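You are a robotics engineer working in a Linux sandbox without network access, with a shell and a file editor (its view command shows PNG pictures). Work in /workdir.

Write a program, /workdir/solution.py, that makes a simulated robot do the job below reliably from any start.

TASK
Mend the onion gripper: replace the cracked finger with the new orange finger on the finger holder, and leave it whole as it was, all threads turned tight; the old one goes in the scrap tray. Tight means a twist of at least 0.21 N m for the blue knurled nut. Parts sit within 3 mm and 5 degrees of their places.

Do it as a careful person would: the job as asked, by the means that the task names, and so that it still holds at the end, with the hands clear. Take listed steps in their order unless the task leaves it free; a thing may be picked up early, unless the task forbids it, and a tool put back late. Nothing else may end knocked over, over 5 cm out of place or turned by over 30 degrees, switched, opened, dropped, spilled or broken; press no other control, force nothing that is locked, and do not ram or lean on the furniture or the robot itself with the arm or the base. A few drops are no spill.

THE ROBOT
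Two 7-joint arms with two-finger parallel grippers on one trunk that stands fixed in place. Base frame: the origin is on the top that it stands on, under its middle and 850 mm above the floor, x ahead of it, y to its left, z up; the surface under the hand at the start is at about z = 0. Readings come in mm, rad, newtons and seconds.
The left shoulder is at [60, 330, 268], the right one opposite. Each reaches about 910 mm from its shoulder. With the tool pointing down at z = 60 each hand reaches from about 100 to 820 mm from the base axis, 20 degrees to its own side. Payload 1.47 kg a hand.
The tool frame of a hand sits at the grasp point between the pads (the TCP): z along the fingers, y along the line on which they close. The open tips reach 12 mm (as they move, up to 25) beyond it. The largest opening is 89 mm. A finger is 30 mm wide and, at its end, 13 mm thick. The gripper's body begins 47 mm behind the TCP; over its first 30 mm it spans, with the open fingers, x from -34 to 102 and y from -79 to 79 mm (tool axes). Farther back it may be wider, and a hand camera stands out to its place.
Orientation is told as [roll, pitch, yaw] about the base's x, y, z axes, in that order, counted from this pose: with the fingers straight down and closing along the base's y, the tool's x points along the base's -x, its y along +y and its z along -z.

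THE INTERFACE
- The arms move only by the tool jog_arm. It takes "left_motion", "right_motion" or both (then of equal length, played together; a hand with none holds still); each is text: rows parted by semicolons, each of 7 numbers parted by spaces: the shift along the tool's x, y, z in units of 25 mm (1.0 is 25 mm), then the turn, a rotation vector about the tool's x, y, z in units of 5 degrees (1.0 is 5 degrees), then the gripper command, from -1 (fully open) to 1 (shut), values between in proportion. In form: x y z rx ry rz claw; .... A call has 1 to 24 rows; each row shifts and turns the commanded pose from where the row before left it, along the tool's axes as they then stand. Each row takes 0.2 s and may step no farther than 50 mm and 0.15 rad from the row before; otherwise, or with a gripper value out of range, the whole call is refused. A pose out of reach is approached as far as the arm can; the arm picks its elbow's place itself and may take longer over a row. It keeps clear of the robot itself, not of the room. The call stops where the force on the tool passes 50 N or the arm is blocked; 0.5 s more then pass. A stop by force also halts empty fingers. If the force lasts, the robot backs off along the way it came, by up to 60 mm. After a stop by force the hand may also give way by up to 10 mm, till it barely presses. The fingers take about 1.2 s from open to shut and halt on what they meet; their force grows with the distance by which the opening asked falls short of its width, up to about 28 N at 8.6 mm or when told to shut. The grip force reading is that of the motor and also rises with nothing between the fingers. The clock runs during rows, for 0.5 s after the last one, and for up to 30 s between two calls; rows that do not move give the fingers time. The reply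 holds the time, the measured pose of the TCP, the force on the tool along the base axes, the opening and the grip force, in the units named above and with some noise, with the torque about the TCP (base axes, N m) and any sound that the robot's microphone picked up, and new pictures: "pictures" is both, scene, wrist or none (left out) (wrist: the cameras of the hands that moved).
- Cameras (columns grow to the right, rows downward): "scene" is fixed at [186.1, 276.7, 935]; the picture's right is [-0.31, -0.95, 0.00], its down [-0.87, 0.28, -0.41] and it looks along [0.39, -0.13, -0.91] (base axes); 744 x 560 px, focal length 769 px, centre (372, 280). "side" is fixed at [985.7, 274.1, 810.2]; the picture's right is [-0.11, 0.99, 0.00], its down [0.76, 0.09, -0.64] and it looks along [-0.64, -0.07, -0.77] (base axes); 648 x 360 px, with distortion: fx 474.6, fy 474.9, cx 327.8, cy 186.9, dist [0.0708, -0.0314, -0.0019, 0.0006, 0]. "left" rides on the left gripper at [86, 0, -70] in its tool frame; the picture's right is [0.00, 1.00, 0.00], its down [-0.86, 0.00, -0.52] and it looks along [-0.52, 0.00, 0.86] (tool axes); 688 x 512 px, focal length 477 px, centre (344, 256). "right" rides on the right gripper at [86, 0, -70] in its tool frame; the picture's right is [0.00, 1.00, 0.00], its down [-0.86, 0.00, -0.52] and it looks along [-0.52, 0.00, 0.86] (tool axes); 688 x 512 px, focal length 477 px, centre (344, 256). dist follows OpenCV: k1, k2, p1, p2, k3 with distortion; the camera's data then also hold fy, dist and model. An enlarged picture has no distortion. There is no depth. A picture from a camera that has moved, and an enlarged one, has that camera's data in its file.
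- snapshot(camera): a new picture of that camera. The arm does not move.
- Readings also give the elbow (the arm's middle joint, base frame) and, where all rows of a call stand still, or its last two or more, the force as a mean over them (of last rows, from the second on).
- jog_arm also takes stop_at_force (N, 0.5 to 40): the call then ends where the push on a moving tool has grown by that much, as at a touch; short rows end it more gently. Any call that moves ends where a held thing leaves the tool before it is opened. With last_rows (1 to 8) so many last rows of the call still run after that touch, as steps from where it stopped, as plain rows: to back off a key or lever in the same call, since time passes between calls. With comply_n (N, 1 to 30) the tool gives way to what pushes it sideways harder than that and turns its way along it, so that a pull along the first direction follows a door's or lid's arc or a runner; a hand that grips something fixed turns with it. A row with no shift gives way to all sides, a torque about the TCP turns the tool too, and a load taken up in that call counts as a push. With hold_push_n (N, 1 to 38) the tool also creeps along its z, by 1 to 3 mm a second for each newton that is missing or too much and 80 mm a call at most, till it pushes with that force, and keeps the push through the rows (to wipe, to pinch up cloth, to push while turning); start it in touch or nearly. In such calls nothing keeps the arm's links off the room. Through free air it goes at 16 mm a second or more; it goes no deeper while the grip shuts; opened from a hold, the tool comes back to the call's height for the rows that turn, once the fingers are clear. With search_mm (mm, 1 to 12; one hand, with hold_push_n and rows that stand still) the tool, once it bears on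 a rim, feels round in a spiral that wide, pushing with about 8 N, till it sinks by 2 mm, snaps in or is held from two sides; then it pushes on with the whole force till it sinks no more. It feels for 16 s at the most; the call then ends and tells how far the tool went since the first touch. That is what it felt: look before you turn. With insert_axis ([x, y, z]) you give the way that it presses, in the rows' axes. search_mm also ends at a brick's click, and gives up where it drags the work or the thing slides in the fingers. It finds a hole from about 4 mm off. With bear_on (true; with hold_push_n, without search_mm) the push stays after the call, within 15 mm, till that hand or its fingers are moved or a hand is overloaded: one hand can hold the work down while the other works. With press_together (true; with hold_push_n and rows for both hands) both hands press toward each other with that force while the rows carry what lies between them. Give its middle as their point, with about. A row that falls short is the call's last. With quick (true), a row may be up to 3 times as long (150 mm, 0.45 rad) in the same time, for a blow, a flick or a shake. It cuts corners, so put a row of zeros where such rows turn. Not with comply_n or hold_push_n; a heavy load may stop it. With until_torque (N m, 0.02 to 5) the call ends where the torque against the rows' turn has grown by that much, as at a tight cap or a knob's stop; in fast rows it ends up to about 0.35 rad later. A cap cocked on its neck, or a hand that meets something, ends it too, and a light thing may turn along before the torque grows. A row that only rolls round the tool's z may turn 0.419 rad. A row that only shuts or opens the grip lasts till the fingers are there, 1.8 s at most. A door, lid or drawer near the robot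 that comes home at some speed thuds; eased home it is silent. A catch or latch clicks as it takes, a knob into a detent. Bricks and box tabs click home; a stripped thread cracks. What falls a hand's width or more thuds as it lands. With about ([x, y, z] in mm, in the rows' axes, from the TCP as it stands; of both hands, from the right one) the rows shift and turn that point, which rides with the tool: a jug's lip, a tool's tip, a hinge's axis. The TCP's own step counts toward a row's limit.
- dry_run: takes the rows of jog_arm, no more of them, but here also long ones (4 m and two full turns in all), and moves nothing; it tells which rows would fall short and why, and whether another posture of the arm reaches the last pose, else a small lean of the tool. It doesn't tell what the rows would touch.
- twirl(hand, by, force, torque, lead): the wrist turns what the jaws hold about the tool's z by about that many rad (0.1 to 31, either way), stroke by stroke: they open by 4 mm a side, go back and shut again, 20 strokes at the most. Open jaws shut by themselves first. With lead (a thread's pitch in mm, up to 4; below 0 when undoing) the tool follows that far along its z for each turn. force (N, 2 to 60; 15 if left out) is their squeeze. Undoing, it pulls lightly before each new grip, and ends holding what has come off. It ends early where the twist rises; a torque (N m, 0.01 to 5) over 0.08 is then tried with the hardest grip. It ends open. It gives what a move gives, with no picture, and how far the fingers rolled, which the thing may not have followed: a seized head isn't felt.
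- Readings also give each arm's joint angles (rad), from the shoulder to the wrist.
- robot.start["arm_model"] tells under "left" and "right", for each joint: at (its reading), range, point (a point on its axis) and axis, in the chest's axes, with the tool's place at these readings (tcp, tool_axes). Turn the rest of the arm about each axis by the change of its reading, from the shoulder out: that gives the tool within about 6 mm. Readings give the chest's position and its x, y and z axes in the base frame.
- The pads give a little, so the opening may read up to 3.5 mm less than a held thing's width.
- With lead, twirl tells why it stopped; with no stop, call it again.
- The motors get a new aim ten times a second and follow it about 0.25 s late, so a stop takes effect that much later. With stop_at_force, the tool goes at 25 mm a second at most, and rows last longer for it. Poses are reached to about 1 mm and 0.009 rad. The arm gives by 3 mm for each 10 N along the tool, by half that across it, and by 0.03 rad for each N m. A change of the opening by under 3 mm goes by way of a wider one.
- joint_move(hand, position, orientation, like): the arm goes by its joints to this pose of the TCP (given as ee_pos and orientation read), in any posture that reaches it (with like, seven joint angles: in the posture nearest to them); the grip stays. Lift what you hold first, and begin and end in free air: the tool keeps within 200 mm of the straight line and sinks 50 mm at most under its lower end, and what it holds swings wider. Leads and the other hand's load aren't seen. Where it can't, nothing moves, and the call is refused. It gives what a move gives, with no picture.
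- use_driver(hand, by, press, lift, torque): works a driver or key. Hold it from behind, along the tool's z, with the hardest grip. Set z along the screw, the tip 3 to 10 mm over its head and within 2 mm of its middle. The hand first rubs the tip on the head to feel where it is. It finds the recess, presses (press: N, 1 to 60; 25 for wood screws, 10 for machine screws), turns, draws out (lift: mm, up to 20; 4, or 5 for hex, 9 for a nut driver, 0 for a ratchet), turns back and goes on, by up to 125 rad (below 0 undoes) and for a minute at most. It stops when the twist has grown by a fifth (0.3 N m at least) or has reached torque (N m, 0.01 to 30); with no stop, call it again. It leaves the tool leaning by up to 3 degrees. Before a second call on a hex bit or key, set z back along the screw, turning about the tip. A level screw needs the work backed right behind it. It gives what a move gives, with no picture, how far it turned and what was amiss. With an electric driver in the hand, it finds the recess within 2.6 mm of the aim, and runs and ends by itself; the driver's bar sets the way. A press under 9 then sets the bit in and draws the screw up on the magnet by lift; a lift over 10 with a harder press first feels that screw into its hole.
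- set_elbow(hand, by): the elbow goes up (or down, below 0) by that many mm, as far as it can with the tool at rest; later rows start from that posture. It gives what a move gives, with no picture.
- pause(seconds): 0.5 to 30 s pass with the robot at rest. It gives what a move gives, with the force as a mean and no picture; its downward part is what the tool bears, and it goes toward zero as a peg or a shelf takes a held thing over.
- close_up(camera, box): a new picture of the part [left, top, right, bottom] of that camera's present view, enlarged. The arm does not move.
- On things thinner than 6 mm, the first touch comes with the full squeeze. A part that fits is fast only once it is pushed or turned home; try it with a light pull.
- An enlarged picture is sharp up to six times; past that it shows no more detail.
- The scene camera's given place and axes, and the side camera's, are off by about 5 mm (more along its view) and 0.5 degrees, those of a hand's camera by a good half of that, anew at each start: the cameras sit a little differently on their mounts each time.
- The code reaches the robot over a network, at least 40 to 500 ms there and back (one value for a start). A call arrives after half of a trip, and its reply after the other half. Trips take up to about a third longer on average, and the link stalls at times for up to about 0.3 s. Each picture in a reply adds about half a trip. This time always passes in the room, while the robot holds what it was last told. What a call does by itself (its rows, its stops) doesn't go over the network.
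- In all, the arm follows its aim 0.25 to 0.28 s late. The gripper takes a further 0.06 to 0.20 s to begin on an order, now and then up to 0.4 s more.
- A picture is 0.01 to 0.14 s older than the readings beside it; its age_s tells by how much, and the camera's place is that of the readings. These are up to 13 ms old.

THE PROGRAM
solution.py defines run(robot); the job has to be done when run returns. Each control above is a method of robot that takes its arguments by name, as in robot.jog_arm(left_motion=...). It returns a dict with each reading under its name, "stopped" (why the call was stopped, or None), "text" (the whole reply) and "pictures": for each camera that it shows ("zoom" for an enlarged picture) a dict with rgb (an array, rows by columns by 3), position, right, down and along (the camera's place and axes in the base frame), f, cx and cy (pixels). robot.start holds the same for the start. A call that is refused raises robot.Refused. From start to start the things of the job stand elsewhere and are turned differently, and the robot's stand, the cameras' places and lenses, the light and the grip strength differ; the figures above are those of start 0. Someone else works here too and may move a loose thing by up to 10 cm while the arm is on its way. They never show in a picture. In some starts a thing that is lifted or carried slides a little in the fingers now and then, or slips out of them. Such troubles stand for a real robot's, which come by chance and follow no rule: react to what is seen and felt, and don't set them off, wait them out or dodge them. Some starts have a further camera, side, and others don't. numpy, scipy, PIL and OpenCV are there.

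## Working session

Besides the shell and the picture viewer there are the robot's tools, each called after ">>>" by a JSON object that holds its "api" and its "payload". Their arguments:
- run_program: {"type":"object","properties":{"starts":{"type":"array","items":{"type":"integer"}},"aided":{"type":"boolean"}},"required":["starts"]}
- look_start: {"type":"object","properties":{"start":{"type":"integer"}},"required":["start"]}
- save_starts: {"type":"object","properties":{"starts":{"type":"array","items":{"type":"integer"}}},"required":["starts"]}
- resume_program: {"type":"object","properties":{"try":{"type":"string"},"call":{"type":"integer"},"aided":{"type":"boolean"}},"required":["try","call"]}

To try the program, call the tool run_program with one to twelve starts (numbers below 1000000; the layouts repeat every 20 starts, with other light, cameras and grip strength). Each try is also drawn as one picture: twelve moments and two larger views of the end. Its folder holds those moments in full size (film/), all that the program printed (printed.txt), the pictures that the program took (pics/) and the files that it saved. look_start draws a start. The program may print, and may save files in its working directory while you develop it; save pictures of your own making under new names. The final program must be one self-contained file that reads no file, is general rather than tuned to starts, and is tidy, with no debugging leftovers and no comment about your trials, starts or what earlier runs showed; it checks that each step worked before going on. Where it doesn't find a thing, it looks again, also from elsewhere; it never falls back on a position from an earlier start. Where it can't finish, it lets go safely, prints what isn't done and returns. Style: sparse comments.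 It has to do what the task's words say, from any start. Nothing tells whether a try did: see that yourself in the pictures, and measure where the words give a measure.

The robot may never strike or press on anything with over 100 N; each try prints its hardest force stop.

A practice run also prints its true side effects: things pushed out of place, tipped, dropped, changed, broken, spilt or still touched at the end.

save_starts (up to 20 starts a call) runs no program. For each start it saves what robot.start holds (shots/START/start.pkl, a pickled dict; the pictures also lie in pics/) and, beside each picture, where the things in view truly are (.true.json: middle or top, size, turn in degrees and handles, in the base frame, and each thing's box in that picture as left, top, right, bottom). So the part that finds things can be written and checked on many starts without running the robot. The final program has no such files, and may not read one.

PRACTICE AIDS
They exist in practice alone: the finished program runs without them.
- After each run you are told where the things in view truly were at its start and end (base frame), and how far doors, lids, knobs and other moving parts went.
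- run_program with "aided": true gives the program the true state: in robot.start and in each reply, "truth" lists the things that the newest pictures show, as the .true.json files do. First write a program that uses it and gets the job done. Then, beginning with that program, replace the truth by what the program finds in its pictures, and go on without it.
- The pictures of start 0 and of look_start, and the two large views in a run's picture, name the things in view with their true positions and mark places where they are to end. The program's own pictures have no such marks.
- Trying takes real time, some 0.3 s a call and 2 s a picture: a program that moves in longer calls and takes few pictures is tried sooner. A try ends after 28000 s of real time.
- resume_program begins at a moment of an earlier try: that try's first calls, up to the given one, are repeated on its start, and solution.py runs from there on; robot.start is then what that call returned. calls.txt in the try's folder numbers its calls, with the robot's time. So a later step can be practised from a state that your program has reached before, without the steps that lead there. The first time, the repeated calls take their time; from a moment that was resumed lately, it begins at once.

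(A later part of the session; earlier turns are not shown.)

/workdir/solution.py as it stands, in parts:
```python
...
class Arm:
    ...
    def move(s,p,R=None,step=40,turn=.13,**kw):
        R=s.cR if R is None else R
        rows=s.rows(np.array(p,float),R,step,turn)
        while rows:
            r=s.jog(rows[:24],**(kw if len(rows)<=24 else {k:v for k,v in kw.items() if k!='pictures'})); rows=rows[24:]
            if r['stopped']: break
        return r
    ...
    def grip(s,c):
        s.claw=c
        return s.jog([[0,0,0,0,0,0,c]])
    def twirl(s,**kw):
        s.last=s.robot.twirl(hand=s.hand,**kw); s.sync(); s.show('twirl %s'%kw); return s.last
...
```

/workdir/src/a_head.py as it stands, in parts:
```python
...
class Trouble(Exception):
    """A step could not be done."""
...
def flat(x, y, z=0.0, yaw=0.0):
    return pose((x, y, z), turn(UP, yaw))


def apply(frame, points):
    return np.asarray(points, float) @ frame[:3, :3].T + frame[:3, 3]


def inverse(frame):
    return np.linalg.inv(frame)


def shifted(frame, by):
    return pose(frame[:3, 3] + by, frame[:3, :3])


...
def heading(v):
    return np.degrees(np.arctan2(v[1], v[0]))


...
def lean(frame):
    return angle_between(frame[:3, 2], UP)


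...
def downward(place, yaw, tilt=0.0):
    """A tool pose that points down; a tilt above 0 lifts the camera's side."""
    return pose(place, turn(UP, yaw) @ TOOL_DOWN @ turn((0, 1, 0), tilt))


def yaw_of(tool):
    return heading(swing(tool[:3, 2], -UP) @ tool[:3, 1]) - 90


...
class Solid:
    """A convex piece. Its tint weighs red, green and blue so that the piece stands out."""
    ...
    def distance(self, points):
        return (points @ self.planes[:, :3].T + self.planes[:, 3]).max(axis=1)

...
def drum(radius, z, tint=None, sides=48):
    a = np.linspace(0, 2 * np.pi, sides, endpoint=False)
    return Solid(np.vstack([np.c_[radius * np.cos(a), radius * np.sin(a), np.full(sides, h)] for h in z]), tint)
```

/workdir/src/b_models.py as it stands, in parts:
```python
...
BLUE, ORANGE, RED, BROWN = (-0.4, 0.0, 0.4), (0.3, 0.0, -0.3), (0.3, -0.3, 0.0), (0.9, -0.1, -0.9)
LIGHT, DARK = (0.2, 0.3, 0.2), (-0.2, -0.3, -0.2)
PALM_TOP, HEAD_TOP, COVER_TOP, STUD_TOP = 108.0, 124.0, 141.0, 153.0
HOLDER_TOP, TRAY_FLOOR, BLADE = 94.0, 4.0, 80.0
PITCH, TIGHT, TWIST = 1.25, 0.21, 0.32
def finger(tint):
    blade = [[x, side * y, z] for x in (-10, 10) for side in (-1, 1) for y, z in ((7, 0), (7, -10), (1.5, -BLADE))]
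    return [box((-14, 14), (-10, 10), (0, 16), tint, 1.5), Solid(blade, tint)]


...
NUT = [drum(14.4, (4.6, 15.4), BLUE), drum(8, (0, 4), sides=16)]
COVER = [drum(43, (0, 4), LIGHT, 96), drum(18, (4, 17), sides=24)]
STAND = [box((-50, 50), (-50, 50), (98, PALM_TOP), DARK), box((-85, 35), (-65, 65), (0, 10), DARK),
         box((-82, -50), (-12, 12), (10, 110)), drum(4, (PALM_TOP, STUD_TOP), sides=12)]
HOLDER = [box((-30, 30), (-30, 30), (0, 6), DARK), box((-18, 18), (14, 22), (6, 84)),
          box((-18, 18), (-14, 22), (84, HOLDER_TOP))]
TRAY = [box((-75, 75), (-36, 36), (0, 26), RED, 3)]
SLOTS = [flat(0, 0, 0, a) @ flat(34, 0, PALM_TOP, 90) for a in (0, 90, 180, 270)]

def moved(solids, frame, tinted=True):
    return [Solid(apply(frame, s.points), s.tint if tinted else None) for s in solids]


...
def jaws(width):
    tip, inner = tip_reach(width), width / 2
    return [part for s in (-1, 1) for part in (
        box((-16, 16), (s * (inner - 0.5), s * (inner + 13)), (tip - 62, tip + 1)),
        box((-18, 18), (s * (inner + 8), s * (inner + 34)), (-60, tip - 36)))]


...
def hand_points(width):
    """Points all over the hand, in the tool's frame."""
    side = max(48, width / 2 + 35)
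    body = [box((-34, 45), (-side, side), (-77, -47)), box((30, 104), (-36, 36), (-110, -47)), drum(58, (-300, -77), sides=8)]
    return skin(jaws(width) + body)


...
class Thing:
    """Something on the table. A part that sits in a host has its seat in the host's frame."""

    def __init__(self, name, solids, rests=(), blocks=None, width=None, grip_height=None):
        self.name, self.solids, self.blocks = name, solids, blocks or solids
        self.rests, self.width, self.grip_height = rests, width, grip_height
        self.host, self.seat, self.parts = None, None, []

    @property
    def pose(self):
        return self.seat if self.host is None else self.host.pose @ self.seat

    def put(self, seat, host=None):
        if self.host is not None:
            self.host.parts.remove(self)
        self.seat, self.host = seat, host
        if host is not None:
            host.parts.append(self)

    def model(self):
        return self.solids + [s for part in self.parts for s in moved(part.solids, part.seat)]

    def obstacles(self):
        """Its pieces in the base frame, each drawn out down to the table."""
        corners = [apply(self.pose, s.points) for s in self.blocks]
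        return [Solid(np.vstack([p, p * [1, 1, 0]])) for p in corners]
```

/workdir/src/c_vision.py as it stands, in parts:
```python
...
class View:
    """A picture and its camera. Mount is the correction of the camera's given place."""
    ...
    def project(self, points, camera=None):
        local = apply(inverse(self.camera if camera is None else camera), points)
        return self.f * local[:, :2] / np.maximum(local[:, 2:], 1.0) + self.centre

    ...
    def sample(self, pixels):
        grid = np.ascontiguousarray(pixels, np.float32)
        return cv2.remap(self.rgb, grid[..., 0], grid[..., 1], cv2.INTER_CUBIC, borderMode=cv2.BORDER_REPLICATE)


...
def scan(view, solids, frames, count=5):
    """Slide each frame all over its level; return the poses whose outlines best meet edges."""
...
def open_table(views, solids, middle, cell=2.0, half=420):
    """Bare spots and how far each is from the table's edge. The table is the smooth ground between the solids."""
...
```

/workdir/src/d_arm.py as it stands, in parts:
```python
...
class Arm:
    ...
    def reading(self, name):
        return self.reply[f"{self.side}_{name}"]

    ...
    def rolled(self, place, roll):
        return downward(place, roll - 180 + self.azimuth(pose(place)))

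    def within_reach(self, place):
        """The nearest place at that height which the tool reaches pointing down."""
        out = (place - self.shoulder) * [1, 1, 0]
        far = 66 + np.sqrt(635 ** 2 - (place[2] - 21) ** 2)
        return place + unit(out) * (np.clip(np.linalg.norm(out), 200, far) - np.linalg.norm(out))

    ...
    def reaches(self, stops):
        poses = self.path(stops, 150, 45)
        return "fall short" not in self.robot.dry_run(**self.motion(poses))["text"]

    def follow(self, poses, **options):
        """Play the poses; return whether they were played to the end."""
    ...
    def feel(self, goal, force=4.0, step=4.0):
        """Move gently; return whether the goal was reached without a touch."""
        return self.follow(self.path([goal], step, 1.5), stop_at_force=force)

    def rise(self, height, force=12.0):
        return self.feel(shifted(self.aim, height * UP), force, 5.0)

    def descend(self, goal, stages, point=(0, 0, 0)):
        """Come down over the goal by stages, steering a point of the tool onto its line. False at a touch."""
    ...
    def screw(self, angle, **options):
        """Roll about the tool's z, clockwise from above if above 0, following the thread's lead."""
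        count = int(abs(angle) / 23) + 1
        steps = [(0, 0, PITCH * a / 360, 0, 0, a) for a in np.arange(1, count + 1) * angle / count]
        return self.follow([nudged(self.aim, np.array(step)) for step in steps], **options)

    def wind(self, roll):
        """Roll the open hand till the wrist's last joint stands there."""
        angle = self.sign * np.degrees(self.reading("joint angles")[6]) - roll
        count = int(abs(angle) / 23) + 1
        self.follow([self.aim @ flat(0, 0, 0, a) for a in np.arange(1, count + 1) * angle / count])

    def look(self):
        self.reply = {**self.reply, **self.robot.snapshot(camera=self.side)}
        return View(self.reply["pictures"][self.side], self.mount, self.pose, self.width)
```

View /workdir/tmp/a.png

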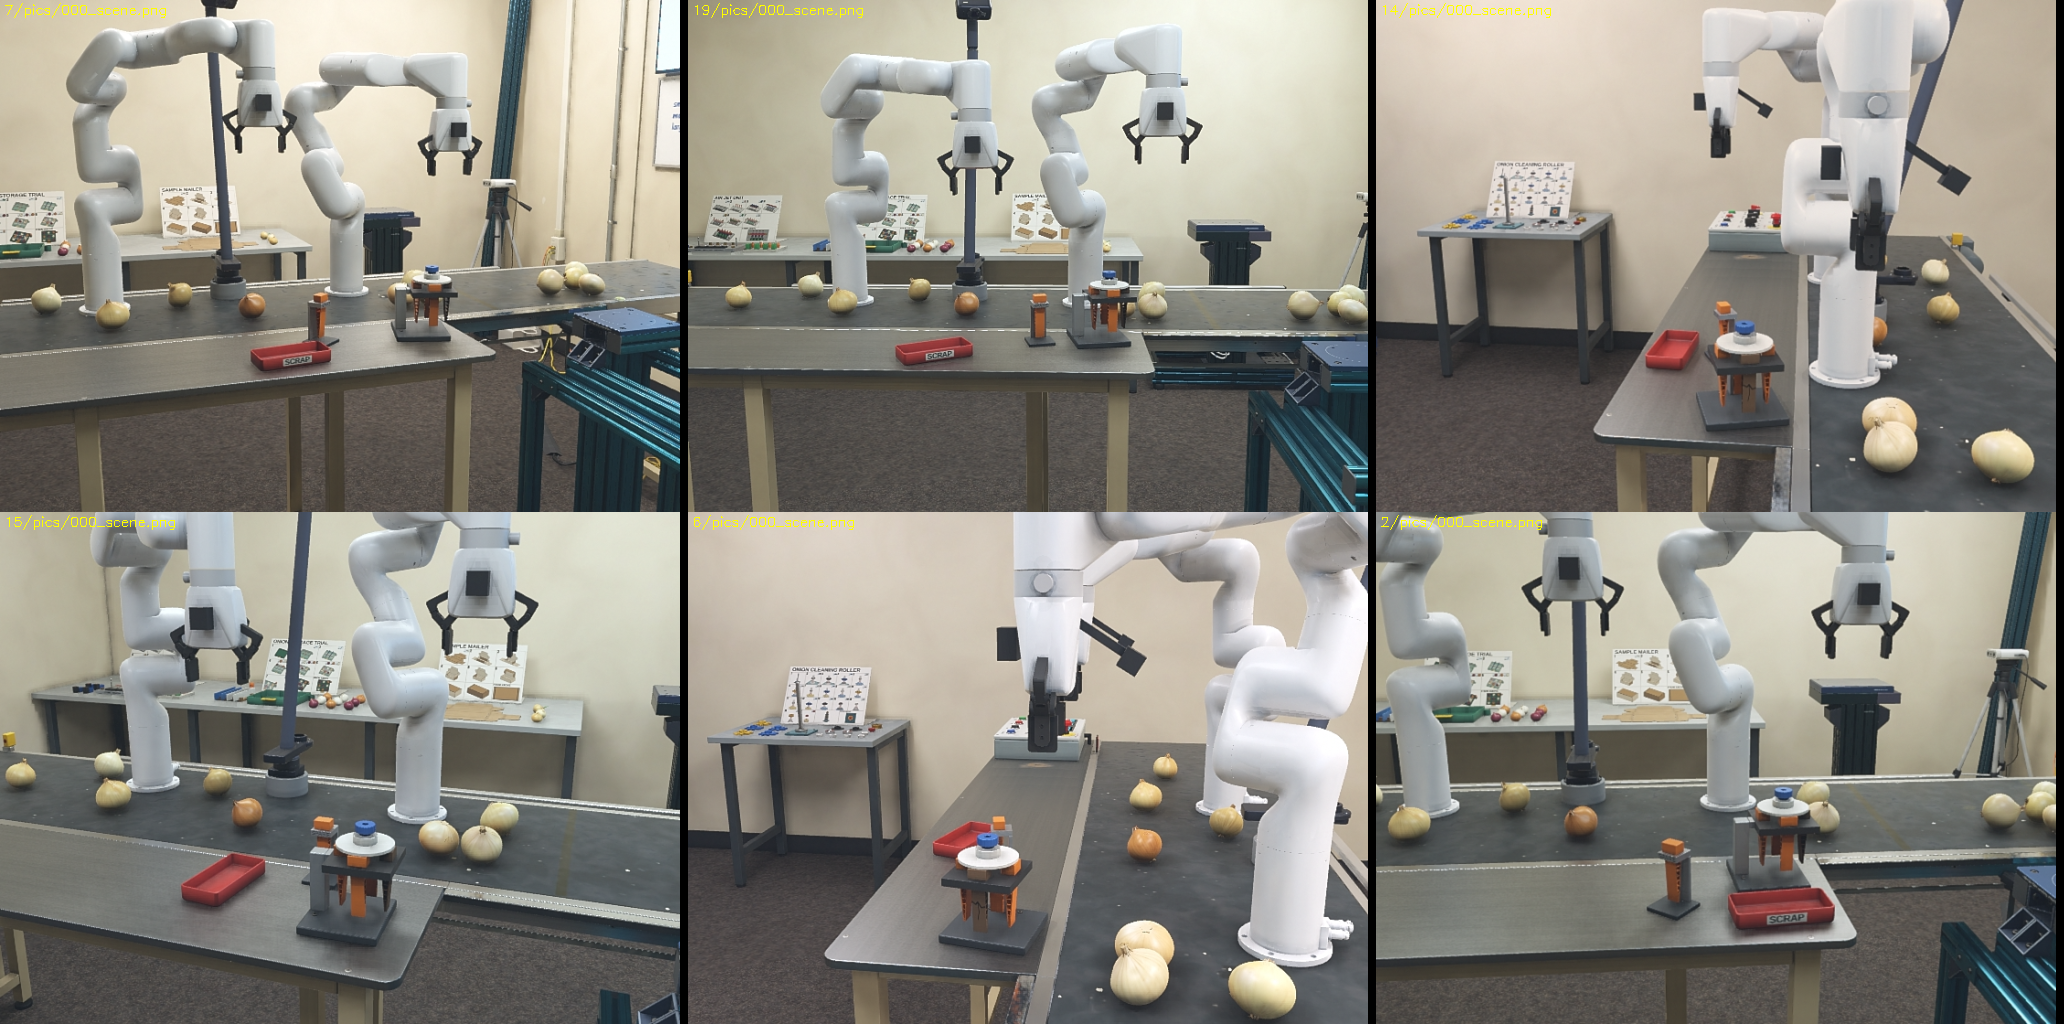

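```bash
cd /workdir && python3 - <<'EOF'
s=open('src/b_models.py').read()
s=s.replace('''STAND = [box((-50, 50), (-50, 50), (98, PALM_TOP), DARK), box((-85, 35), (-65, 65), (0, 10), DARK),
         box((-82, -50), (-12, 12), (10, 110)), drum(4, (PALM_TOP, STUD_TOP), sides=12)]
HOLDER = [box((-30, 30), (-30, 30), (0, 6), DARK), box((-18, 18), (14, 22), (6, 84)),
          box((-18, 18), (-14, 22), (84, HOLDER_TOP))]
TRAY = [box((-75, 75), (-36, 36), (0, 26), RED, 3)]
''','''PALM, FOOT = box((-50, 50), (-50, 50), (98, PALM_TOP), DARK), box((-85, 35), (-65, 65), (0, 10))
STAND = [PALM, FOOT, box((-82, -50), (-12, 12), (10, 110)), drum(4, (PALM_TOP, STUD_TOP), sides=12)]
HOLDER = [box((-30, 30), (-30, 30), (0, 6)), box((-18, 18), (-22, 22), (6, HOLDER_TOP))]
TRAY = [box((-75, 75), (-36, 36), (0, 26), RED, 3)]
TRAY_WALLS = [box((-75, 75), (-36, 36), (0, TRAY_FLOOR))] + [
    wall for s in (-1, 1) for wall in (box((s * 72, s * 75), (-36, 36), (0, 26)), box((-75, 75), (s * 33, s * 36), (0, 26)))]
NUT_SEAT, COVER_SEAT, SPARE_SEAT = flat(0, 0, COVER_TOP), flat(0, 0, HEAD_TOP), flat(0, 0, HOLDER_TOP)
''')
s=s.replace('''    body = [box((-34, 45), (-side, side), (-77, -47)), box((30, 104), (-36, 36), (-110, -47)), drum(58, (-300, -77), sides=8)]''',
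'''    body = [box((-34, 34), (-side, side), (-100, -47)), box((30, 104), (-25, 25), (-120, -47)),
            box((-58, 50), (-52, 52), (-290, -85))]''')
s=s.replace('''def __init__(self, name, solids, rests=(), blocks=None, width=None, grip_height=None):''','''def __init__(self, name, solids, width=None, grip_height=None, blocks=None):''')
s=s.replace('''self.rests, self.width, self.grip_height = rests, width, grip_height''','''self.width, self.grip_height = width, grip_height''')
s=s.replace('''    def obstacles(self):''','''    @property
    def top(self):
        """The middle of its top, in the base frame."""
        points = apply(self.pose, np.vstack([s.points for s in self.model() if s.tint]))
        return np.r_[(points.min(axis=0) + points.max(axis=0))[:2] / 2, points[:, 2].max()]

    def obstacles(self):''')
open('src/b_models.py','w').write(s)
EOF
cat > src/e_job.py <<'EOF'


# ---------------------------------------------------------------- the bench

LEVEL_SLACK, SURE, CLEAR_HEIGHT = (8, 8, 0, 0, 0, 6), 0.6, 175.0


class Bench:
    """What is known of the things on the table, and how to look for them."""

    def __init__(self, robot):
        self.robot, self.arm = robot, Arm(robot, "left")
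        self.stand, self.holder = Thing("onion gripper", STAND), Thing("finger holder", HOLDER)
        self.tray = Thing("scrap tray", TRAY, blocks=TRAY_WALLS)
        self.nut, self.cover = Thing("nut", NUT, 29.6, 27.5), Thing("cover", COVER, 35.8, 30.2)
        self.fingers = [Thing("finger", finger(ORANGE), 27.7, 27.0) for _ in SLOTS]
        self.new, self.old = Thing("new finger", finger(ORANGE), 27.7, 27.0), None
        for part, seat in zip([self.nut, self.cover, *self.fingers], [NUT_SEAT, COVER_SEAT, *SLOTS]):
            part.put(seat, self.stand)
        self.new.put(SPARE_SEAT, self.holder)
        self.spots = self.margins = None

    def on_table(self):
        things = [self.stand, self.holder, self.tray, self.nut, self.cover, self.new, *self.fingers]
        return [t for t in things if t.host is None and t.seat is not None]

    def hiders(self, but):
        things = [t for t in self.on_table() if t is not but and t is not self.tray] + self.arm.parts
        return [s for t in things for s in moved(t.model(), t.pose)]

    def clearance(self, points, but=()):
        """How near the points come to the table and to what stands on it."""
        things = [t for whole in self.on_table() for t in (whole, *whole.parts) if t not in but]
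        return min([s.distance(points).min() for t in things for s in t.obstacles()] + [1e3])

    def hang(self, tool):
        """How far the hand and its load reach below the TCP."""
        points = [hand_points(30)] + [apply(p.seat, s.points) for p in self.arm.parts for s in p.solids]
        return -np.min(np.vstack(points) @ tool[2, :3])

    def route(self, goal):
        """Up, across and down to the goal, but no lower than what clears everything."""
        start = self.arm.aim
        level = CLEAR_HEIGHT + max(self.hang(start), self.hang(goal))
        return [shifted(t, max(level - t[2, 3], 0) * UP) for t in (start, goal)]

    def travel(self, goal):
        self.arm.move(*self.route(goal), step=25 if self.arm.parts else 40)

    def look_from(self, place, roll):
        self.travel(self.arm.rolled(self.arm.within_reach(np.asarray(place, float)), roll))
        return self.arm.look()

    def look_at(self, thing, height, roll=None):
        roll = np.clip(self.arm.roll(self.arm.aim), -150, 150) if roll is None else roll
        return self.look_from(thing.top + height * UP, roll)

    def refit(self, thing, views, reaches=(12, 6, 3, 2)):
        """Correct the thing's pose by the views; return whether they show it there."""
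        found, share = fit(views, thing.model(), thing.pose, LEVEL_SLACK, reaches, self.hiders(thing))
        if share > SURE:
            thing.put(found)
        return share > SURE

    def spot(self, thing, view):
        """Look for the thing all over one view."""
        model, hiders = thing.model(), self.hiders(thing)
        if thing.seat is None:
            yaws = range(0, 90 if thing is self.stand else 180, 10)
        else:
            yaws = heading(thing.pose[:, 0]) + np.arange(-40, 41, 10)
        guesses = scan(view, model, [flat(0, 0, 0, yaw) for yaw in yaws], 8)
        fits = [fit([view], model, guess, (8, 8, 8, 0, 0, 6), hiders=hiders) for guess in guesses]
        others = [t for t in self.on_table() if t is not thing]
        for found, share in sorted(fits, key=lambda f: -f[1]):
            if share > SURE and all(gap(found, t.pose) > 45 for t in others):
                thing.put(shifted(found, -found[2, 3] * UP))
                return True
        return False

    def vantages(self, middle):
        """Wide views of a place, then of its surroundings."""
        for offset in ((0, 0), (0, -200), (0, 200), (150, 0), (0, -400), (-150, 0)):
            place = np.r_[middle[:2] + offset, 350]
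            for roll in (85, -95):
                yield self.look_from(place + 90 * self.arm.rolled(place, roll)[:3, 0], roll)

    def search(self, thing):
        known = [t for t in (thing, self.stand) if t.seat is not None]
        for view in self.vantages(known[0].top if known else np.array([500.0, 300.0, 0.0])):
            if self.spot(thing, view):
                return view
        raise Trouble(f"the {thing.name} was not found")

    def locate(self, thing, height=130, roll=None):
        """Measure the thing from near; search for it if it is no longer there."""
        for _ in range(4):
            if thing.seat is not None:
                view = self.look_at(thing, height, roll)
                if self.refit(thing, [view]) or self.spot(thing, view) and self.refit(thing, [self.look_at(thing, height, roll)]):
                    return view
            self.search(thing)
        raise Trouble(f"the {thing.name} could not be measured")

    def calibrate(self):
        """Measure the stand from all round, and with it how the camera sits on the hand."""
        for _ in range(3):
            self.arm.mount[:] = 0
            self.locate(self.stand, 170, 100)
            views = [self.look_at(self.stand, height, roll) for height, roll in ((150, 100), (60, 10), (105, -80), (45, -150))]
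            found, share = fit(views, self.stand.model(), self.stand.pose, LEVEL_SLACK, (20, 12, 6, 3, 2, 2),
                               mount_slack=(2, 2, 5, 0.4, 0.4, 0.4))
            if share > SURE:
                turns = [found @ flat(0, 0, 0, a) for a in (0, 90, 180, 270)]
                foot = [Solid(FOOT.points, DARK), Solid(PALM.points), *STAND[2:]]
                self.stand.put(max(turns, key=lambda t: fit(views, foot, t, (1, 1, 0, 0, 0, 0), (4, 3))[1]))
                return
        raise Trouble("the onion gripper could not be measured")

    def survey(self):
        """Find the holder and the tray, and the bare parts of the table."""
        views = [self.look_from(self.stand.top + (0, 0, 200), 85)]
        for thing in (self.holder, self.tray):
            if not self.spot(thing, views[0]):
                views.append(self.search(thing))
        middle = np.mean([t.top for t in self.on_table()], axis=0) * [1, 1, 0]
        views += [self.look_from(middle + (0, side * 90, 350), roll) for side, roll in ((-1, 85), (-1, -70))]
        for thing in (self.holder, self.tray):
            self.refit(thing, views)
        solids = [s for t in self.on_table() for s in moved(t.model(), t.pose)]
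        self.spots, self.margins = open_table(views, solids, middle)


# ---------------------------------------------------------------- the job

class Job(Bench):

    def grasp_on(self, part, yaw):
        return downward((0, 0, part.grip_height), yaw)

    def choose(self, tools, width, but=(), room=6.0):
        """The first tool pose that has room for the hand and is in reach."""
        for tool in tools:
            points = apply(tool, hand_points(round(width)))
            if abs(self.arm.roll(tool)) < ROLL_LIMIT and self.clearance(points, but) > room:
                if self.arm.reaches([*self.route(tool), tool]):
                    return tool
        return None

    def pick(self, part, yaws):
        """Take a part from above, with the hand at one of these yaws to it."""
        arm, whole, opening = self.arm, part.host or part, part.width + 16
        arm.grip(opening)
        for attempt in range(5):
            first = part.pose @ self.grasp_on(part, yaws[0])
            view = self.locate(whole, 110, np.clip(arm.roll(first), -150, 150))
            tool = self.choose([part.pose @ self.grasp_on(part, yaw) for yaw in yaws], opening, [whole, *whole.parts])
            if tool is None:
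                raise Trouble(f"there is no room to take the {part.name}")
            grasp = inverse(part.pose) @ tool
            self.travel(tool)
            if arm.feel(shifted(tool, 45 * UP), step=5) and self.refit(whole, [arm.look()]) and gap(tool, part.pose @ grasp) < 6:
                tool = part.pose @ grasp
                if arm.descend(tool, (20, 5, 0)):
                    arm.grip(0)
                    if abs(arm.width - part.width) < 2.5:
                        part.put(inverse(arm.pose) @ part.pose, arm)
                        return
                    arm.grip(opening)
            arm.rise(30)
        raise Trouble(f"the {part.name} could not be taken")

    def check_hold(self, view):
        """See how the held part now sits in the jaws."""
        part = self.arm.parts[0]
        pivot = pose((0, 0, 18))
        model = moved(part.solids, inverse(pivot) @ part.seat)
        best = (None, 0.0)
        for shift in ((0, 0, 0), (0, 0, 5), (5, 0, 0), (-5, 0, 0), (0, 0, 10)):
            found = fit([view], model, view.tool @ pivot @ pose(shift), (4, 1, 4, 1.5, 6, 1.5), (24, 12, 6, 3, 2, 2))
            best = max(best, found, key=lambda f: f[1])
            if best[1] > 0.8:
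                break
        if best[1] > 0.4:
            part.put(inverse(view.tool) @ best[0] @ inverse(pivot) @ part.seat, self.arm)

    def let_go(self, seat, host=None, extra=14):
        part = self.arm.parts[0]
        part.put(seat, host)
        self.arm.grip(part.width + extra)

    def set_aside(self):
        """Stand the held part on a bare spot of the table near the stand."""
        arm, part = self.arm, self.arm.parts[0]
        reach = np.abs(part.solids[0].points[:, 0]).max()
        for attempt in range(4):
            self.check_hold(arm.look())
            blocks = [s for t in self.on_table() for s in t.obstacles()]
            room = np.minimum(np.min([s.distance(self.spots) for s in blocks], axis=0) - 12, self.margins) - reach
            cost = np.linalg.norm(self.spots - self.stand.pose[:3, 3], axis=1) - 6 * np.minimum(room, 45)
            order = [k for k in np.argsort(cost) if room[k] > 8]
            now = heading(part.pose[:, 0])
            tools = (flat(*self.spots[k], now + spin) @ inverse(part.seat) for k in order[:150] for spin in (0, -45, 45, -90, 90, 180))
            tool = self.choose(tools, part.width + 30, room=18)
            if tool is None:
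                break
            self.travel(tool)
            self.check_hold(arm.look())
            tool = flat(*(tool @ part.seat)[:2, 3], 0, heading((tool @ part.seat)[:, 0])) @ inverse(part.seat)
            if arm.feel(shifted(tool, 14 * UP), step=5):
                arm.feel(shifted(tool, -8 * UP), 3, 1.5)
            if abs(arm.pose[2, 3] - tool[2, 3]) < 7:
                self.let_go(flat(*part.pose[:2, 3], 0, heading(part.pose[:, 0])))
                return
            keep = np.linalg.norm(self.spots[:, :2] - tool[:2, 3], axis=1) > 70
            self.spots, self.margins = self.spots[keep], self.margins[keep]
            arm.rise(40)
        raise Trouble(f"there is no room to put the {part.name} down")

    def fit_in(self, seat, depth, spins, entry):
        """Lower the held part into its seat on the stand. Depth is how far above the seat its entry point meets the rim."""
        arm, part = self.arm, self.arm.parts[0]
        for attempt in range(10):
            if attempt % 3 == 0:
                self.check_hold(arm.look())
                tools = [self.stand.pose @ seat @ flat(0, 0, 0, spin) @ inverse(part.seat) for spin in spins]
                tool = self.choose(tools, part.width + 14, [self.stand, *self.stand.parts], 3)
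                if tool is None:
                    raise Trouble(f"there is no room to fit the {part.name}")
                place = inverse(self.stand.pose) @ tool @ part.seat
                self.check_hold(self.locate(self.stand, 170, arm.roll(tool)))
                self.travel(self.stand.pose @ place @ inverse(part.seat))
                arm.feel(shifted(self.stand.pose @ place @ inverse(part.seat), (depth + 16) * UP), step=5)
            view = arm.look()
            self.check_hold(view)
            self.refit(self.stand, [view], (6, 3, 2))
            aside = (0, 0, 0.5, -0.5, 0, 1, -1, 0, 1.5, -1.5)[attempt]
            tool = self.stand.pose @ place @ flat(aside, 0) @ inverse(part.seat)
            if arm.descend(tool, (depth + 10, depth + 6, depth + 3), apply(part.seat, entry)):
                arm.feel(shifted(arm.aim, -10 * UP), 3, 1.5)
            if self.sink(tool, depth):
                return
            arm.rise(tool[2, 3] + depth + 14 - arm.pose[2, 3])
        raise Trouble(f"the {part.name} did not go into its place")

    def sink(self, tool, depth):
        """Go on from the rim to the seat; return whether the part got there."""
        arm, part = self.arm, self.arm.parts[0]
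        for _ in range(4):
            above = arm.pose[2, 3] - tool[2, 3]
            if above < 2:
                return True
            if above < depth - 3:
                arm.feel(shifted(arm.aim, -(above + 4) * UP), 6, 3)
                if arm.pose[2, 3] - tool[2, 3] < above - 2:
                    continue
            if part is self.new:
                return False
            arm.follow([arm.aim] * 3, hold_push_n=5, search_mm=3)
        return arm.pose[2, 3] - tool[2, 3] < 2

    def grip_nut(self, roll, height):
        """Take hold of the nut on its stud, with the wrist wound to one end."""
        arm = self.arm
        arm.grip(42)
        for attempt in range(4):
            if gap(arm.pose, self.stand.pose) > 4:
                self.locate(self.stand, 90, roll)
                tool = arm.rolled(self.stand.pose[:3, 3] + height * UP, roll)
                self.travel(tool)
                if not (self.refit(self.stand, [arm.look()]) and gap(tool, self.stand.pose) < 6
                        and arm.descend(arm.rolled(self.stand.pose[:3, 3] + height * UP, roll), (15, 4))):
                    arm.rise(30)
                    self.look_at(self.stand, 90)
                    continue
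            arm.wind(roll)
            self.refit(self.stand, [arm.look()], (8, 4, 2))
            arm.descend(downward(self.stand.pose[:3, 3] + height * UP, yaw_of(arm.aim)), (0, 0))
            arm.grip(0)
            if abs(arm.width - self.nut.width) < 2.5:
                return
            arm.grip(50)
            arm.rise(50)
        raise Trouble("the nut could not be gripped")

    def undo_nut(self):
        arm, nut = self.arm, self.nut
        for stroke in range(16):
            self.grip_nut(-155, nut.seat[2, 3] + nut.grip_height)
            if stroke == 0:
                arm.follow([arm.aim @ flat(0, 0, 0, -a) for a in (3, 6, 9, 12)])
            before = arm.aim
            arm.screw(np.degrees(arm.reading("joint angles")[6]) - 155)
            turned = arm.aim
            nut.put(flat(0, 0, min(nut.seat[2, 3] + turned[2, 3] - before[2, 3], COVER_TOP + 9)), self.stand)
            if stroke >= 2:
                held = inverse(arm.pose) @ nut.pose
                if arm.feel(shifted(turned, 7 * UP), 4, 1.5):
                    nut.put(held, arm)
                    arm.rise(20)
                    return
                arm.move(turned)
        raise Trouble("the nut did not come off")

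    def tighten_nut(self):
        arm, nut = self.arm, self.nut
        for stroke in range(16):
            self.grip_nut(155, COVER_TOP + nut.grip_height + 1.5)
            done = not arm.screw(310, until_torque=0.16, **({"hold_push_n": 3} if stroke < 2 else {}))
            nut.put(flat(0, 0, max(nut.seat[2, 3] - 1.08, COVER_TOP)), self.stand)
            if done:
                break
        nut.put(NUT_SEAT, self.stand)
        for attempt in range(3):
            self.grip_nut(60, COVER_TOP + nut.grip_height)
            arm.reply = self.robot.twirl(hand=arm.side, by=3, force=30, torque=TWIST, lead=PITCH)
            arm.aim, arm.opening = arm.pose, 42
            if "rose to the torque" in arm.reply["text"]:
                return
        raise Trouble("the nut did not get tight")

    def find_cracked(self):
        """The cracked finger is the one that has lost its orange."""
        view = self.locate(self.stand, 130)
        patch = np.array([[x, y, 16] for x in (-8, 0, 8) for y in (-5, 0, 5)])
        shades = [np.median(view.sample(view.project(apply(f.pose, patch))[None])[0] @ ORANGE) for f in self.fingers]
        if min(shades) > 0.7 * np.median(shades):
            raise Trouble("no finger looks cracked")
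        self.old = self.fingers[int(np.argmin(shades))]
        self.old.name, self.old.solids = "cracked finger", finger(BROWN)
        return self.old.seat

    def scrap(self):
        """Lay the held finger along the tray, tip first."""
        arm, part = self.arm, self.arm.parts[0]
        corners = np.vstack([s.points for s in part.solids])
        for attempt in range(4):
            self.check_hold(self.locate(self.tray, 270))
            tools = []
            for tilt in (62, 50, 38):
                for yaw in (0, 180):
                    tool = self.tray.pose @ downward((0, 0, 0), yaw, tilt)
                    points = apply(tool @ part.seat, corners)
                    tip = points[np.argmin(points[:, 2])] * UP + apply(tool @ part.seat, (0, 0, -BLADE)) * [1, 1, 0]
                    lie = apply(self.tray.pose @ flat(0, 0, 0, yaw), (46, 0, TRAY_FLOOR))
                    tools.append(shifted(tool, lie - tip))
            tool = self.choose(tools, part.width + 14, [self.tray])
            if tool is None:
                raise Trouble("there is no room to reach the scrap tray")
            place = inverse(self.tray.pose) @ tool
            self.travel(tool)
            if not self.refit(self.tray, [arm.look()]) or gap(tool, self.tray.pose @ place) > 15:
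                continue
            tool = self.tray.pose @ place
            if arm.feel(shifted(tool, 12 * UP), step=5):
                arm.feel(shifted(tool, -5 * UP), 2.5, 1.5)
            if arm.pose[2, 3] - tool[2, 3] < 12:
                self.let_go(None, extra=20)
                arm.rise(30)
                return
            arm.rise(40)
        raise Trouble("the cracked finger could not be laid in the tray")

    def mend(self):
        arm = self.arm
        other = Arm(self.robot, "right")
        other.move(other.rolled(np.array([380.0, -330.0, 380.0]), 140))
        start = self.robot.start
        self.spot(self.stand, View(start["pictures"]["left"], arm.mount, arm.pose, arm.width))
        self.calibrate()
        self.survey()
        self.undo_nut()
        self.set_aside()
        self.pick(self.cover, (-180, -90, 90, 0))
        arm.rise(45)
        self.set_aside()
        slot = self.find_cracked()
        self.pick(self.old, (-270, -90))
        arm.rise(95)
        self.scrap()
        self.pick(self.new, (-270, -90))
        arm.rise(85)
        self.fit_in(slot, BLADE, (0, 180), (0, 0, -BLADE))
        self.let_go(slot, self.stand)
        self.pick(self.cover, range(-180, 180, 30))
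        self.fit_in(COVER_SEAT, STUD_TOP - HEAD_TOP, (0, 90, -90, 180), (0, 0, 0))
        self.let_go(COVER_SEAT, self.stand)
        self.pick(self.nut, range(-180, 180, 30))
        self.fit_in(flat(0, 0, 148.5), 4.5, (0, 90, -90, 180), (0, 0, 0))
        self.let_go(flat(0, 0, 148.5), self.stand, 12)
        self.tighten_nut()
        self.locate(self.stand, 170)


def run(robot):
    job = Job(robot)
    try:
        job.mend()
    except (Trouble, robot.Refused) as trouble:
        print("Not done:", trouble)
EOF
cat > src/z_debug.py <<'EOF'


# ================================================================ development only
import builtins, pickle, time, traceback
_log = open("log.txt", "w")
np.set_printoptions(precision=1, suppress=True, linewidth=220)
_S = {"job": None, "truth": [], "t": 0, "n": 0, "shots": [], "depth": 0}
def log(*a): builtins.print("%6.1f #%d" % (_S["t"], _S["n"]), " " * _S["depth"], *a, file=_log, flush=True)
def ps(p): return "none" if p is None else "[%.1f %.1f %.1f y%.1f l%.1f]" % (*p[:3, 3], heading(p[:, 0]), lean(p))
_NAMES = {"onion gripper": "onion gripper", "finger holder": "finger holder", "scrap tray": "scrap tray", "nut": "blue knurled nut", "cover": "round cover", "cracked finger": "cracked finger", "new finger": "orange finger"}
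_CEN = {"onion gripper": (-17.5, 0, 76.5), "finger holder": (0, 0, 47), "scrap tray": (0, 0, 13), "nut": (0, 0, 8), "cover": (0, 0, 8.5), "cracked finger": (0, 0, -32), "new finger": (0, 0, -32)}
def vs(thing):
    if thing.seat is None: return thing.name + " unknown"
    c = apply(thing.pose, _CEN[thing.name]); t = [x for x in _S["truth"] if x["name"] == _NAMES[thing.name] and "centre" in x]
    if not t: return "%s %s" % (thing.name, ps(thing.pose))
    t = min(t, key=lambda x: np.linalg.norm(c - x["centre"]))
    return "%s %s err %s true yaw %s tilt %s" % (thing.name, ps(thing.pose), c - t["centre"], t["yaw"], t.get("tilt"))
class Spy:
    def __init__(s, r): s.r, s.start, s.Refused, s.seen = r, r.start, r.Refused, {}
    def __getattr__(s, name):
        def call(**kw):
            out = getattr(s.r, name)(**kw); _S["n"] += 1; _S["t"] = out.get("t", _S["t"])
            if out.get("pictures") and "left_ee_pos" in out and _S["job"]:
                _S["truth"] = out.get("truth") or []
                j = _S["job"]
                for cam, p in out["pictures"].items():
                    if cam in ("left", "right"):
                        p = dict(p); p["rgb"] = cv2.imencode(".png", np.asarray(p["rgb"], np.uint8))[1]
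                        _S["shots"].append(dict(n=_S["n"], cam=cam, pic=p, truth=_S["truth"], pos=out[cam + "_ee_pos"], ori=out[cam + "_orientation"], width=out[cam + "_width"], mount=j.arm.mount.copy()))
            if name == "dry_run":
                if "fall short" in out["text"]: log("dry:", out["text"][:150])
            elif name != "snapshot":
                extra = [l.replace("the commanded pose", "cp")[:120] for l in out["text"].split("\n") if not l.startswith(("left_", "right_", "t:", "chest", "left joints", "right joints"))]
                h = "right" if "right_motion" in kw and "left_motion" not in kw else "left"
                opts = {k: v for k, v in kw.items() if "motion" not in k}
                log("  .", name[:5], h[0], opts or "", out[h + "_ee_pos"], np.round(np.degrees(out[h + "_orientation"]), 1), "F", out[h + "_force"], "Tz", out[h + "_ft_torque"][2], "w", out[h + "_width"], "j7", out[h + "_joint angles"][6], extra or "")
            return out
        return call
def _wrap(name, after=None):
    f = getattr(Job, name)
    def g(self, *a, **k):
        if not after: log(">", name, *[x.name for x in a if isinstance(x, Thing)])
        _S["depth"] += not after
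        try: r = f(self, *a, **k)
        finally: _S["depth"] -= not after
        if after: log(name, "share %.2f" % _S.get("share", 0), after(self, r, *a))
        return r
    setattr(Job, name, g)
_fit = fit
def fit(*a, **k):
    r = _fit(*a, **k); _S["share"] = r[1]; return r
for _n in dir(Job):
    if _n in "search locate calibrate survey pick set_aside fit_in undo_nut tighten_nut scrap find_cracked fetch recover upright inspect hand_over find_part".split(): _wrap(_n)
_wrap("refit", lambda s, r, t, *a: "%s %s" % (r, vs(t)))
_wrap("spot", lambda s, r, t, *a: "%s %s" % (r, vs(t)))
_wrap("check_hold", lambda s, r, *a: "held %s %s" % (ps(pose((0, 0, 0), TOOL_DOWN) @ s.arm.parts[0].seat), vs(s.arm.parts[0])))
_wrap("calibrate", lambda s, r, *a: "%s mount %s" % (vs(s.stand), s.arm.mount))
_init = Job.__init__
def _job_init(self, robot): _init(self, robot); _S["job"] = self
Job.__init__ = _job_init
_run = run
def print(*a): log("PRINT", *a); builtins.print(*a)
def run(robot):
    try: _run(Spy(robot))
    except Exception: log(traceback.format_exc()); builtins.print(traceback.format_exc()[-600:])
    pickle.dump(_S["shots"], open("shots.pkl", "wb"))
EOF
cat > build.sh <<'EOF'
#!/bin/bash
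cd /workdir
if [ "$1" = final ]; then cat src/[a-y]_*.py > solution.py; else cat src/[a-z]_*.py > solution.py; fi
python3 -c "import ast;ast.parse(open('solution.py').read())" && wc -l solution.py
EOF
chmod +x build.sh; ./build.sh; (cd tmp && python3 -c "exec(open('../solution.py').read()); print(len(hand_points(30)))"); df -h /workdir | tail -1; du -sh runs
```

```text
1020 solution.py
2818
/dev/vda        252G  1.9G   80G   3% /
319M	runs
```

```bash
cd /workdir && python3 - <<'EOF'
s=open('src/e_job.py').read()
s=s.replace('''                tool = self.choose(tools, part.width + 14, [self.stand, *self.stand.parts], 3)
''','''                outward = self.stand.pose[:3, :3] @ (seat[:3, 3] * [1, 1, 0])
                tools.sort(key=lambda t: -t[:3, 0] @ outward)
                tool = self.choose(tools, part.width + 14, [self.stand, *self.stand.parts], 3)
''')
open('src/e_job.py','w').write(s)
EOF
./build.sh
```

```text
1022 solution.py
```

>>> {"api": "run_program", "payload": {"starts": [0,1], "aided": true}}

```text
start 0: the program ran to its end; ended at 580 s after 303 calls; force stops 0; side effects: none; picture: runs/011_start0/film.png
truly, at the start (base frame, mm): onion gripper middle [537.0, 365.0, 77.0], turned 161.0 degrees; orange finger middle [531.0, 350.0, 76.0], turned 161.0 degrees; orange finger middle [575.0, 371.0, 76.0], turned -109.0 degrees; orange finger middle [510.0, 393.0, 76.0], turned -109.0 degrees; orange finger middle [435.0, 195.0, 62.0], turned 70.0 degrees; round cover middle [542.0, 382.0, 132.0], turned 161.0 degrees; blue knurled nut middle [543.0, 382.0, 149.0], turned 161.0 degrees; cracked finger middle [554.0, 414.0, 76.0], turned 161.0 degrees; grip scrap top [594.0, 69.0, 4.0], turned 69.0 degrees;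 onion middle [258.0, 417.0, 31.0], turned 0.0 degrees; onion middle [266.0, 496.0, 36.0], turned 0.0 degrees; scrap tray middle [594.0, 69.0, 13.0], turned 69.0 degrees; finger holder middle [435.0, 195.0, 47.0], turned 70.0 degrees; onion middle [250.0, 20.0, 31.0], turned 0.0 degrees; onion middle [124.0, 510.0, 33.0], turned 0.0 degrees
truly, at the end (base frame, mm): onion gripper middle [537.0, 366.0, 77.0], turned 161.0 degrees; orange finger middle [531.0, 350.0, 76.0], turned 161.0 degrees; orange finger middle [574.0, 372.0, 76.0], turned -109.0 degrees; orange finger middle [510.0, 393.0, 76.0], turned -109.0 degrees; orange finger middle [554.0, 415.0, 76.0], turned 161.0 degrees; round cover middle [542.0, 383.0, 132.0], turned 162.0 degrees; blue knurled nut middle [542.0, 383.0, 149.0], turned 76.0 degrees; cracked finger middle [638.0, 152.0, 25.0], turned -30.0 degrees; grip scrap top [594.0, 69.0, 4.0], turned 69.0 degrees; finger holder middle [435.0, 195.0, 47.0], turned 70.0 degrees; onion middle [240.0, -310.0, 36.0], turned 0.0 degrees; onion middle [258.0, 417.0, 31.0], turned 0.0 degrees; onion middle [266.0, 496.0, 36.0], turned 0.0 degrees

start 1: the program ran to its end; ended at 559 s after 293 calls; force stops 0; side effects: none; picture: runs/011_start1/film.png
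truly, at the start (base frame, mm): onion gripper middle [456.0, 298.0, 77.0], turned 171.0 degrees; orange finger middle [454.0, 281.0, 76.0], turned 171.0 degrees; orange finger middle [493.0, 310.0, 76.0], turned -99.0 degrees; orange finger middle [425.0, 320.0, 76.0], turned -99.0 degrees; orange finger middle [475.0, 81.0, 62.0], turned 59.0 degrees; round cover middle [459.0, 315.0, 132.0], turned 172.0 degrees; blue knurled nut middle [459.0, 315.0, 149.0], turned 171.0 degrees; cracked finger middle [464.0, 348.0, 76.0], turned 171.0 degrees; grip scrap top [589.0, 128.0, 4.0], turned 89.0 degrees; finger holder middle [475.0, 81.0, 47.0], turned 59.0 degrees; scrap tray middle [589.0, 128.0, 13.0], turned 89.0 degrees; onion middle [216.0, 446.0, 36.0], turned 0.0 degrees; onion middle [208.0, 367.0, 31.0], turned 0.0 degrees; onion middle [200.0, -30.0, 31.0], turned 0.0 degrees; onion middle [74.0, 460.0, 33.0], turned 0.0 degrees
truly, at the end (base frame, mm): onion gripper middle [456.0, 298.0, 77.0], turned 172.0 degrees; orange finger middle [454.0, 281.0, 76.0], turned 172.0 degrees; orange finger middle [492.0, 310.0, 76.0], turned -98.0 degrees; orange finger middle [425.0, 320.0, 76.0], turned -98.0 degrees; orange finger middle [464.0, 348.0, 76.0], turned 172.0 degrees; round cover middle [459.0, 315.0, 132.0], turned 173.0 degrees; blue knurled nut middle [459.0, 315.0, 149.0], turned 7.0 degrees; cracked finger middle [590.0, 210.0, 29.0], turned -1.0 degrees; grip scrap top [589.0, 128.0, 4.0], turned 89.0 degrees; finger holder middle [475.0, 81.0, 47.0], turned 59.0 degrees; scrap tray middle [589.0, 128.0, 13.0], turned 89.0 degrees; onion middle [208.0, 367.0, 31.0], turned 0.0 degrees; onion middle [190.0, -360.0, 36.0], turned 0.0 degrees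; onion middle [216.0, 446.0, 36.0], turned 0.0 degrees
```

```bash
cd /workdir; grep -v "  \. " runs/011_start0/log.txt | cut -c1-190 | grep -v "> locate" | awk 'NR<24 || NR>36'
```

```text
   3.3 #1  spot share 0.61 True onion gripper [543.5 383.0 0.0 y71.2 l0.0]
   3.3 #1  > calibrate
  10.4 #3    refit share 0.95 True onion gripper [543.5 380.0 0.0 y71.0 l0.0]
  23.3 #11  calibrate share 0.05 onion gripper [542.3 382.1 0.0 y70.9 l0.0] mount [-1.2 -1.4 -2.3 -0.1  0.1  0.2]
  23.3 #11  > survey
  32.7 #14   spot share 0.38 True finger holder [434.6 195.2 0.0 y69.4 l0.0]
  32.7 #14   spot share 0.51 True scrap tray [594.6 66.8 0.0 y68.7 l0.0]
  44.6 #18   refit share 1.00 True finger holder [434.7 195.4 0.0 y69.6 l0.0]
  44.6 #18   refit share 0.93 True scrap tray [594.6 67.6 0.0 y68.8 l0.0]
  44.6 #18  > undo_nut
  49.8 #21    refit share 0.87 True onion gripper [542.5 382.0 0.0 y70.8 l0.0]
  51.8 #23   refit share 0.82 True onion gripper [542.2 382.2 0.0 y70.9 l0.0]
  56.6 #27   refit share 0.82 True onion gripper [542.4 382.0 0.0 y70.8 l0.0]
  70.9 #35   refit share 0.79 True onion gripper [542.3 382.1 0.0 y70.9 l0.0]
  85.3 #42   refit share 0.80 True onion gripper [542.3 381.9 0.0 y71.0 l0.0]
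 100.2 #51   refit share 0.79 True onion gripper [542.2 382.0 0.0 y71.0 l0.0]
 115.2 #60   refit share 0.82 True onion gripper [542.3 382.0 0.0 y71.0 l0.0]
 130.7 #69   refit share 0.84 True onion gripper [542.5 382.2 0.0 y70.9 l0.0]
 145.8 #78   refit share 0.79 True onion gripper [542.2 382.1 0.0 y71.0 l0.0]
 160.8 #87   refit share 0.77 True onion gripper [542.3 382.0 0.0 y71.0 l0.0]
 171.9 #93  > set_aside
 171.9 #94   check_hold share 0.24 held [0.4 0.1 -27.6 y90.0 l0.6] nut [542.4 381.7 176.3 y70.7 l0.2]
 182.7 #98   check_hold share 0.85 held [1.0 0.5 -27.8 y90.0 l0.5] nut [634.2 236.0 176.1 y115.7 l1.0]
 264.3 #139   check_hold share 0.84 held [1.5 -0.8 -28.3 y-90.4 l0.5] cracked finger [592.6 69.9 268.8 y124.8 l0.6]
 270.3 #142   refit share 1.00 True scrap tray [594.4 68.8 0.0 y68.4 l0.0]
 286.2 #147  > pick new finger
 291.6 #150    refit share 1.00 True finger holder [434.7 195.2 0.0 y69.5 l0.0]
 295.7 #154   refit share 0.97 True finger holder [434.9 195.4 0.0 y69.0 l0.0]
 307.1 #159  > fit_in
 307.1 #160   check_hold share 0.92 held [1.4 -0.5 -27.5 y-90.2 l0.2] new finger [434.6 196.6 178.2 y69.2 l0.5]
 311.9 #163    refit share 0.95 True onion gripper [542.3 381.9 0.0 y70.8 l0.0]
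 311.9 #163   check_hold share 0.65 held [-0.3 -0.6 -26.9 y-88.7 l5.4] new finger [540.3 385.4 265.6 y158.8 l5.2]
 317.1 #166   check_hold share 0.75 held [0.2 -0.6 -27.0 y-89.8 l0.2] new finger [551.6 415.3 202.4 y159.6 l5.4]
 317.1 #166   refit share 0.97 True onion gripper [542.5 382.4 0.0 y70.8 l0.0]
 332.2 #173  > pick cover
 336.9 #176    refit share 1.00 True cover [532.9 196.5 0.0 y-19.1 l0.0]
 345.6 #181   refit share 0.80 True cover [532.9 196.7 0.0 y-19.7 l0.0]
 352.6 #185  > fit_in
 352.6 #186   check_hold share 0.76 held [1.1 -0.8 -30.3 y179.7 l1.7] cover [533.2 198.6 0.9 y-19.7 l2.0]
 358.4 #189    refit share 0.92 True onion gripper [542.5 382.3 0.0 y70.6 l0.0]
 358.4 #189   check_hold share 0.89 held [-0.2 -0.2 -31.2 y179.8 l0.4] cover [540.4 385.2 264.8 y70.8 l0.4]
 361.9 #192   check_hold share 0.87 held [-0.2 -0.3 -31.1 y179.9 l0.4] cover [541.1 383.5 170.8 y70.8 l0.5]
 361.9 #192   refit share 0.98 True onion gripper [542.7 382.5 0.0 y70.7 l0.0]
 377.5 #200  > pick nut
 381.1 #203    refit share 0.76 True nut [633.2 235.2 0.0 y114.4 l0.0]
 397.2 #209   refit share 0.86 True nut [633.0 235.6 0.0 y114.1 l0.0]
 412.9 #215    refit share 0.86 True nut [633.4 235.4 0.0 y113.0 l0.0]
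 429.1 #221   refit share 0.90 True nut [633.0 235.5 0.0 y113.2 l0.0]
 436.3 #225  > fit_in
 436.3 #226   check_hold share 0.26 held [1.4 0.4 -28.8 y90.0 l0.5] nut [633.9 236.0 -1.0 y113.2 l0.5]
 448.5 #230    refit share 0.86 True onion gripper [542.6 382.4 0.0 y70.9 l0.0]
 448.5 #230   check_hold share 0.93 held [0.7 0.1 -28.7 y90.1 l0.5] nut [543.7 383.6 273.0 y71.2 l0.5]
 452.2 #233   check_hold share 0.84 held [1.5 -0.2 -28.5 y90.1 l0.1] nut [543.6 382.8 172.6 y71.1 l0.2]
 452.2 #233   refit share 0.92 True onion gripper [542.3 381.9 0.0 y70.7 l0.0]
 459.9 #238  > tighten_nut
 461.9 #241   refit share 0.91 True onion gripper [542.2 382.7 0.0 y71.1 l0.0]
 474.7 #248   refit share 0.80 True onion gripper [541.9 382.5 0.0 y71.2 l0.0]
 487.6 #255   refit share 0.90 True onion gripper [541.8 382.4 0.0 y71.0 l0.0]
 500.5 #262   refit share 0.85 True onion gripper [542.0 382.9 0.0 y71.2 l0.0]
 513.6 #269   refit share 0.87 True onion gripper [542.0 382.7 0.0 y71.1 l0.0]
 526.2 #276   refit share 0.82 True onion gripper [542.1 382.3 0.0 y71.1 l0.0]
 539.2 #283   refit share 0.79 True onion gripper [542.0 382.3 0.0 y71.1 l0.0]
 552.1 #290   refit share 0.91 True onion gripper [542.1 382.5 0.0 y71.1 l0.0]
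 560.5 #297   refit share 0.83 True onion gripper [542.1 382.9 0.0 y70.9 l0.0]
 580.0 #303   refit share 0.96 True onion gripper [542.0 382.6 0.0 y71.2 l0.0]
```

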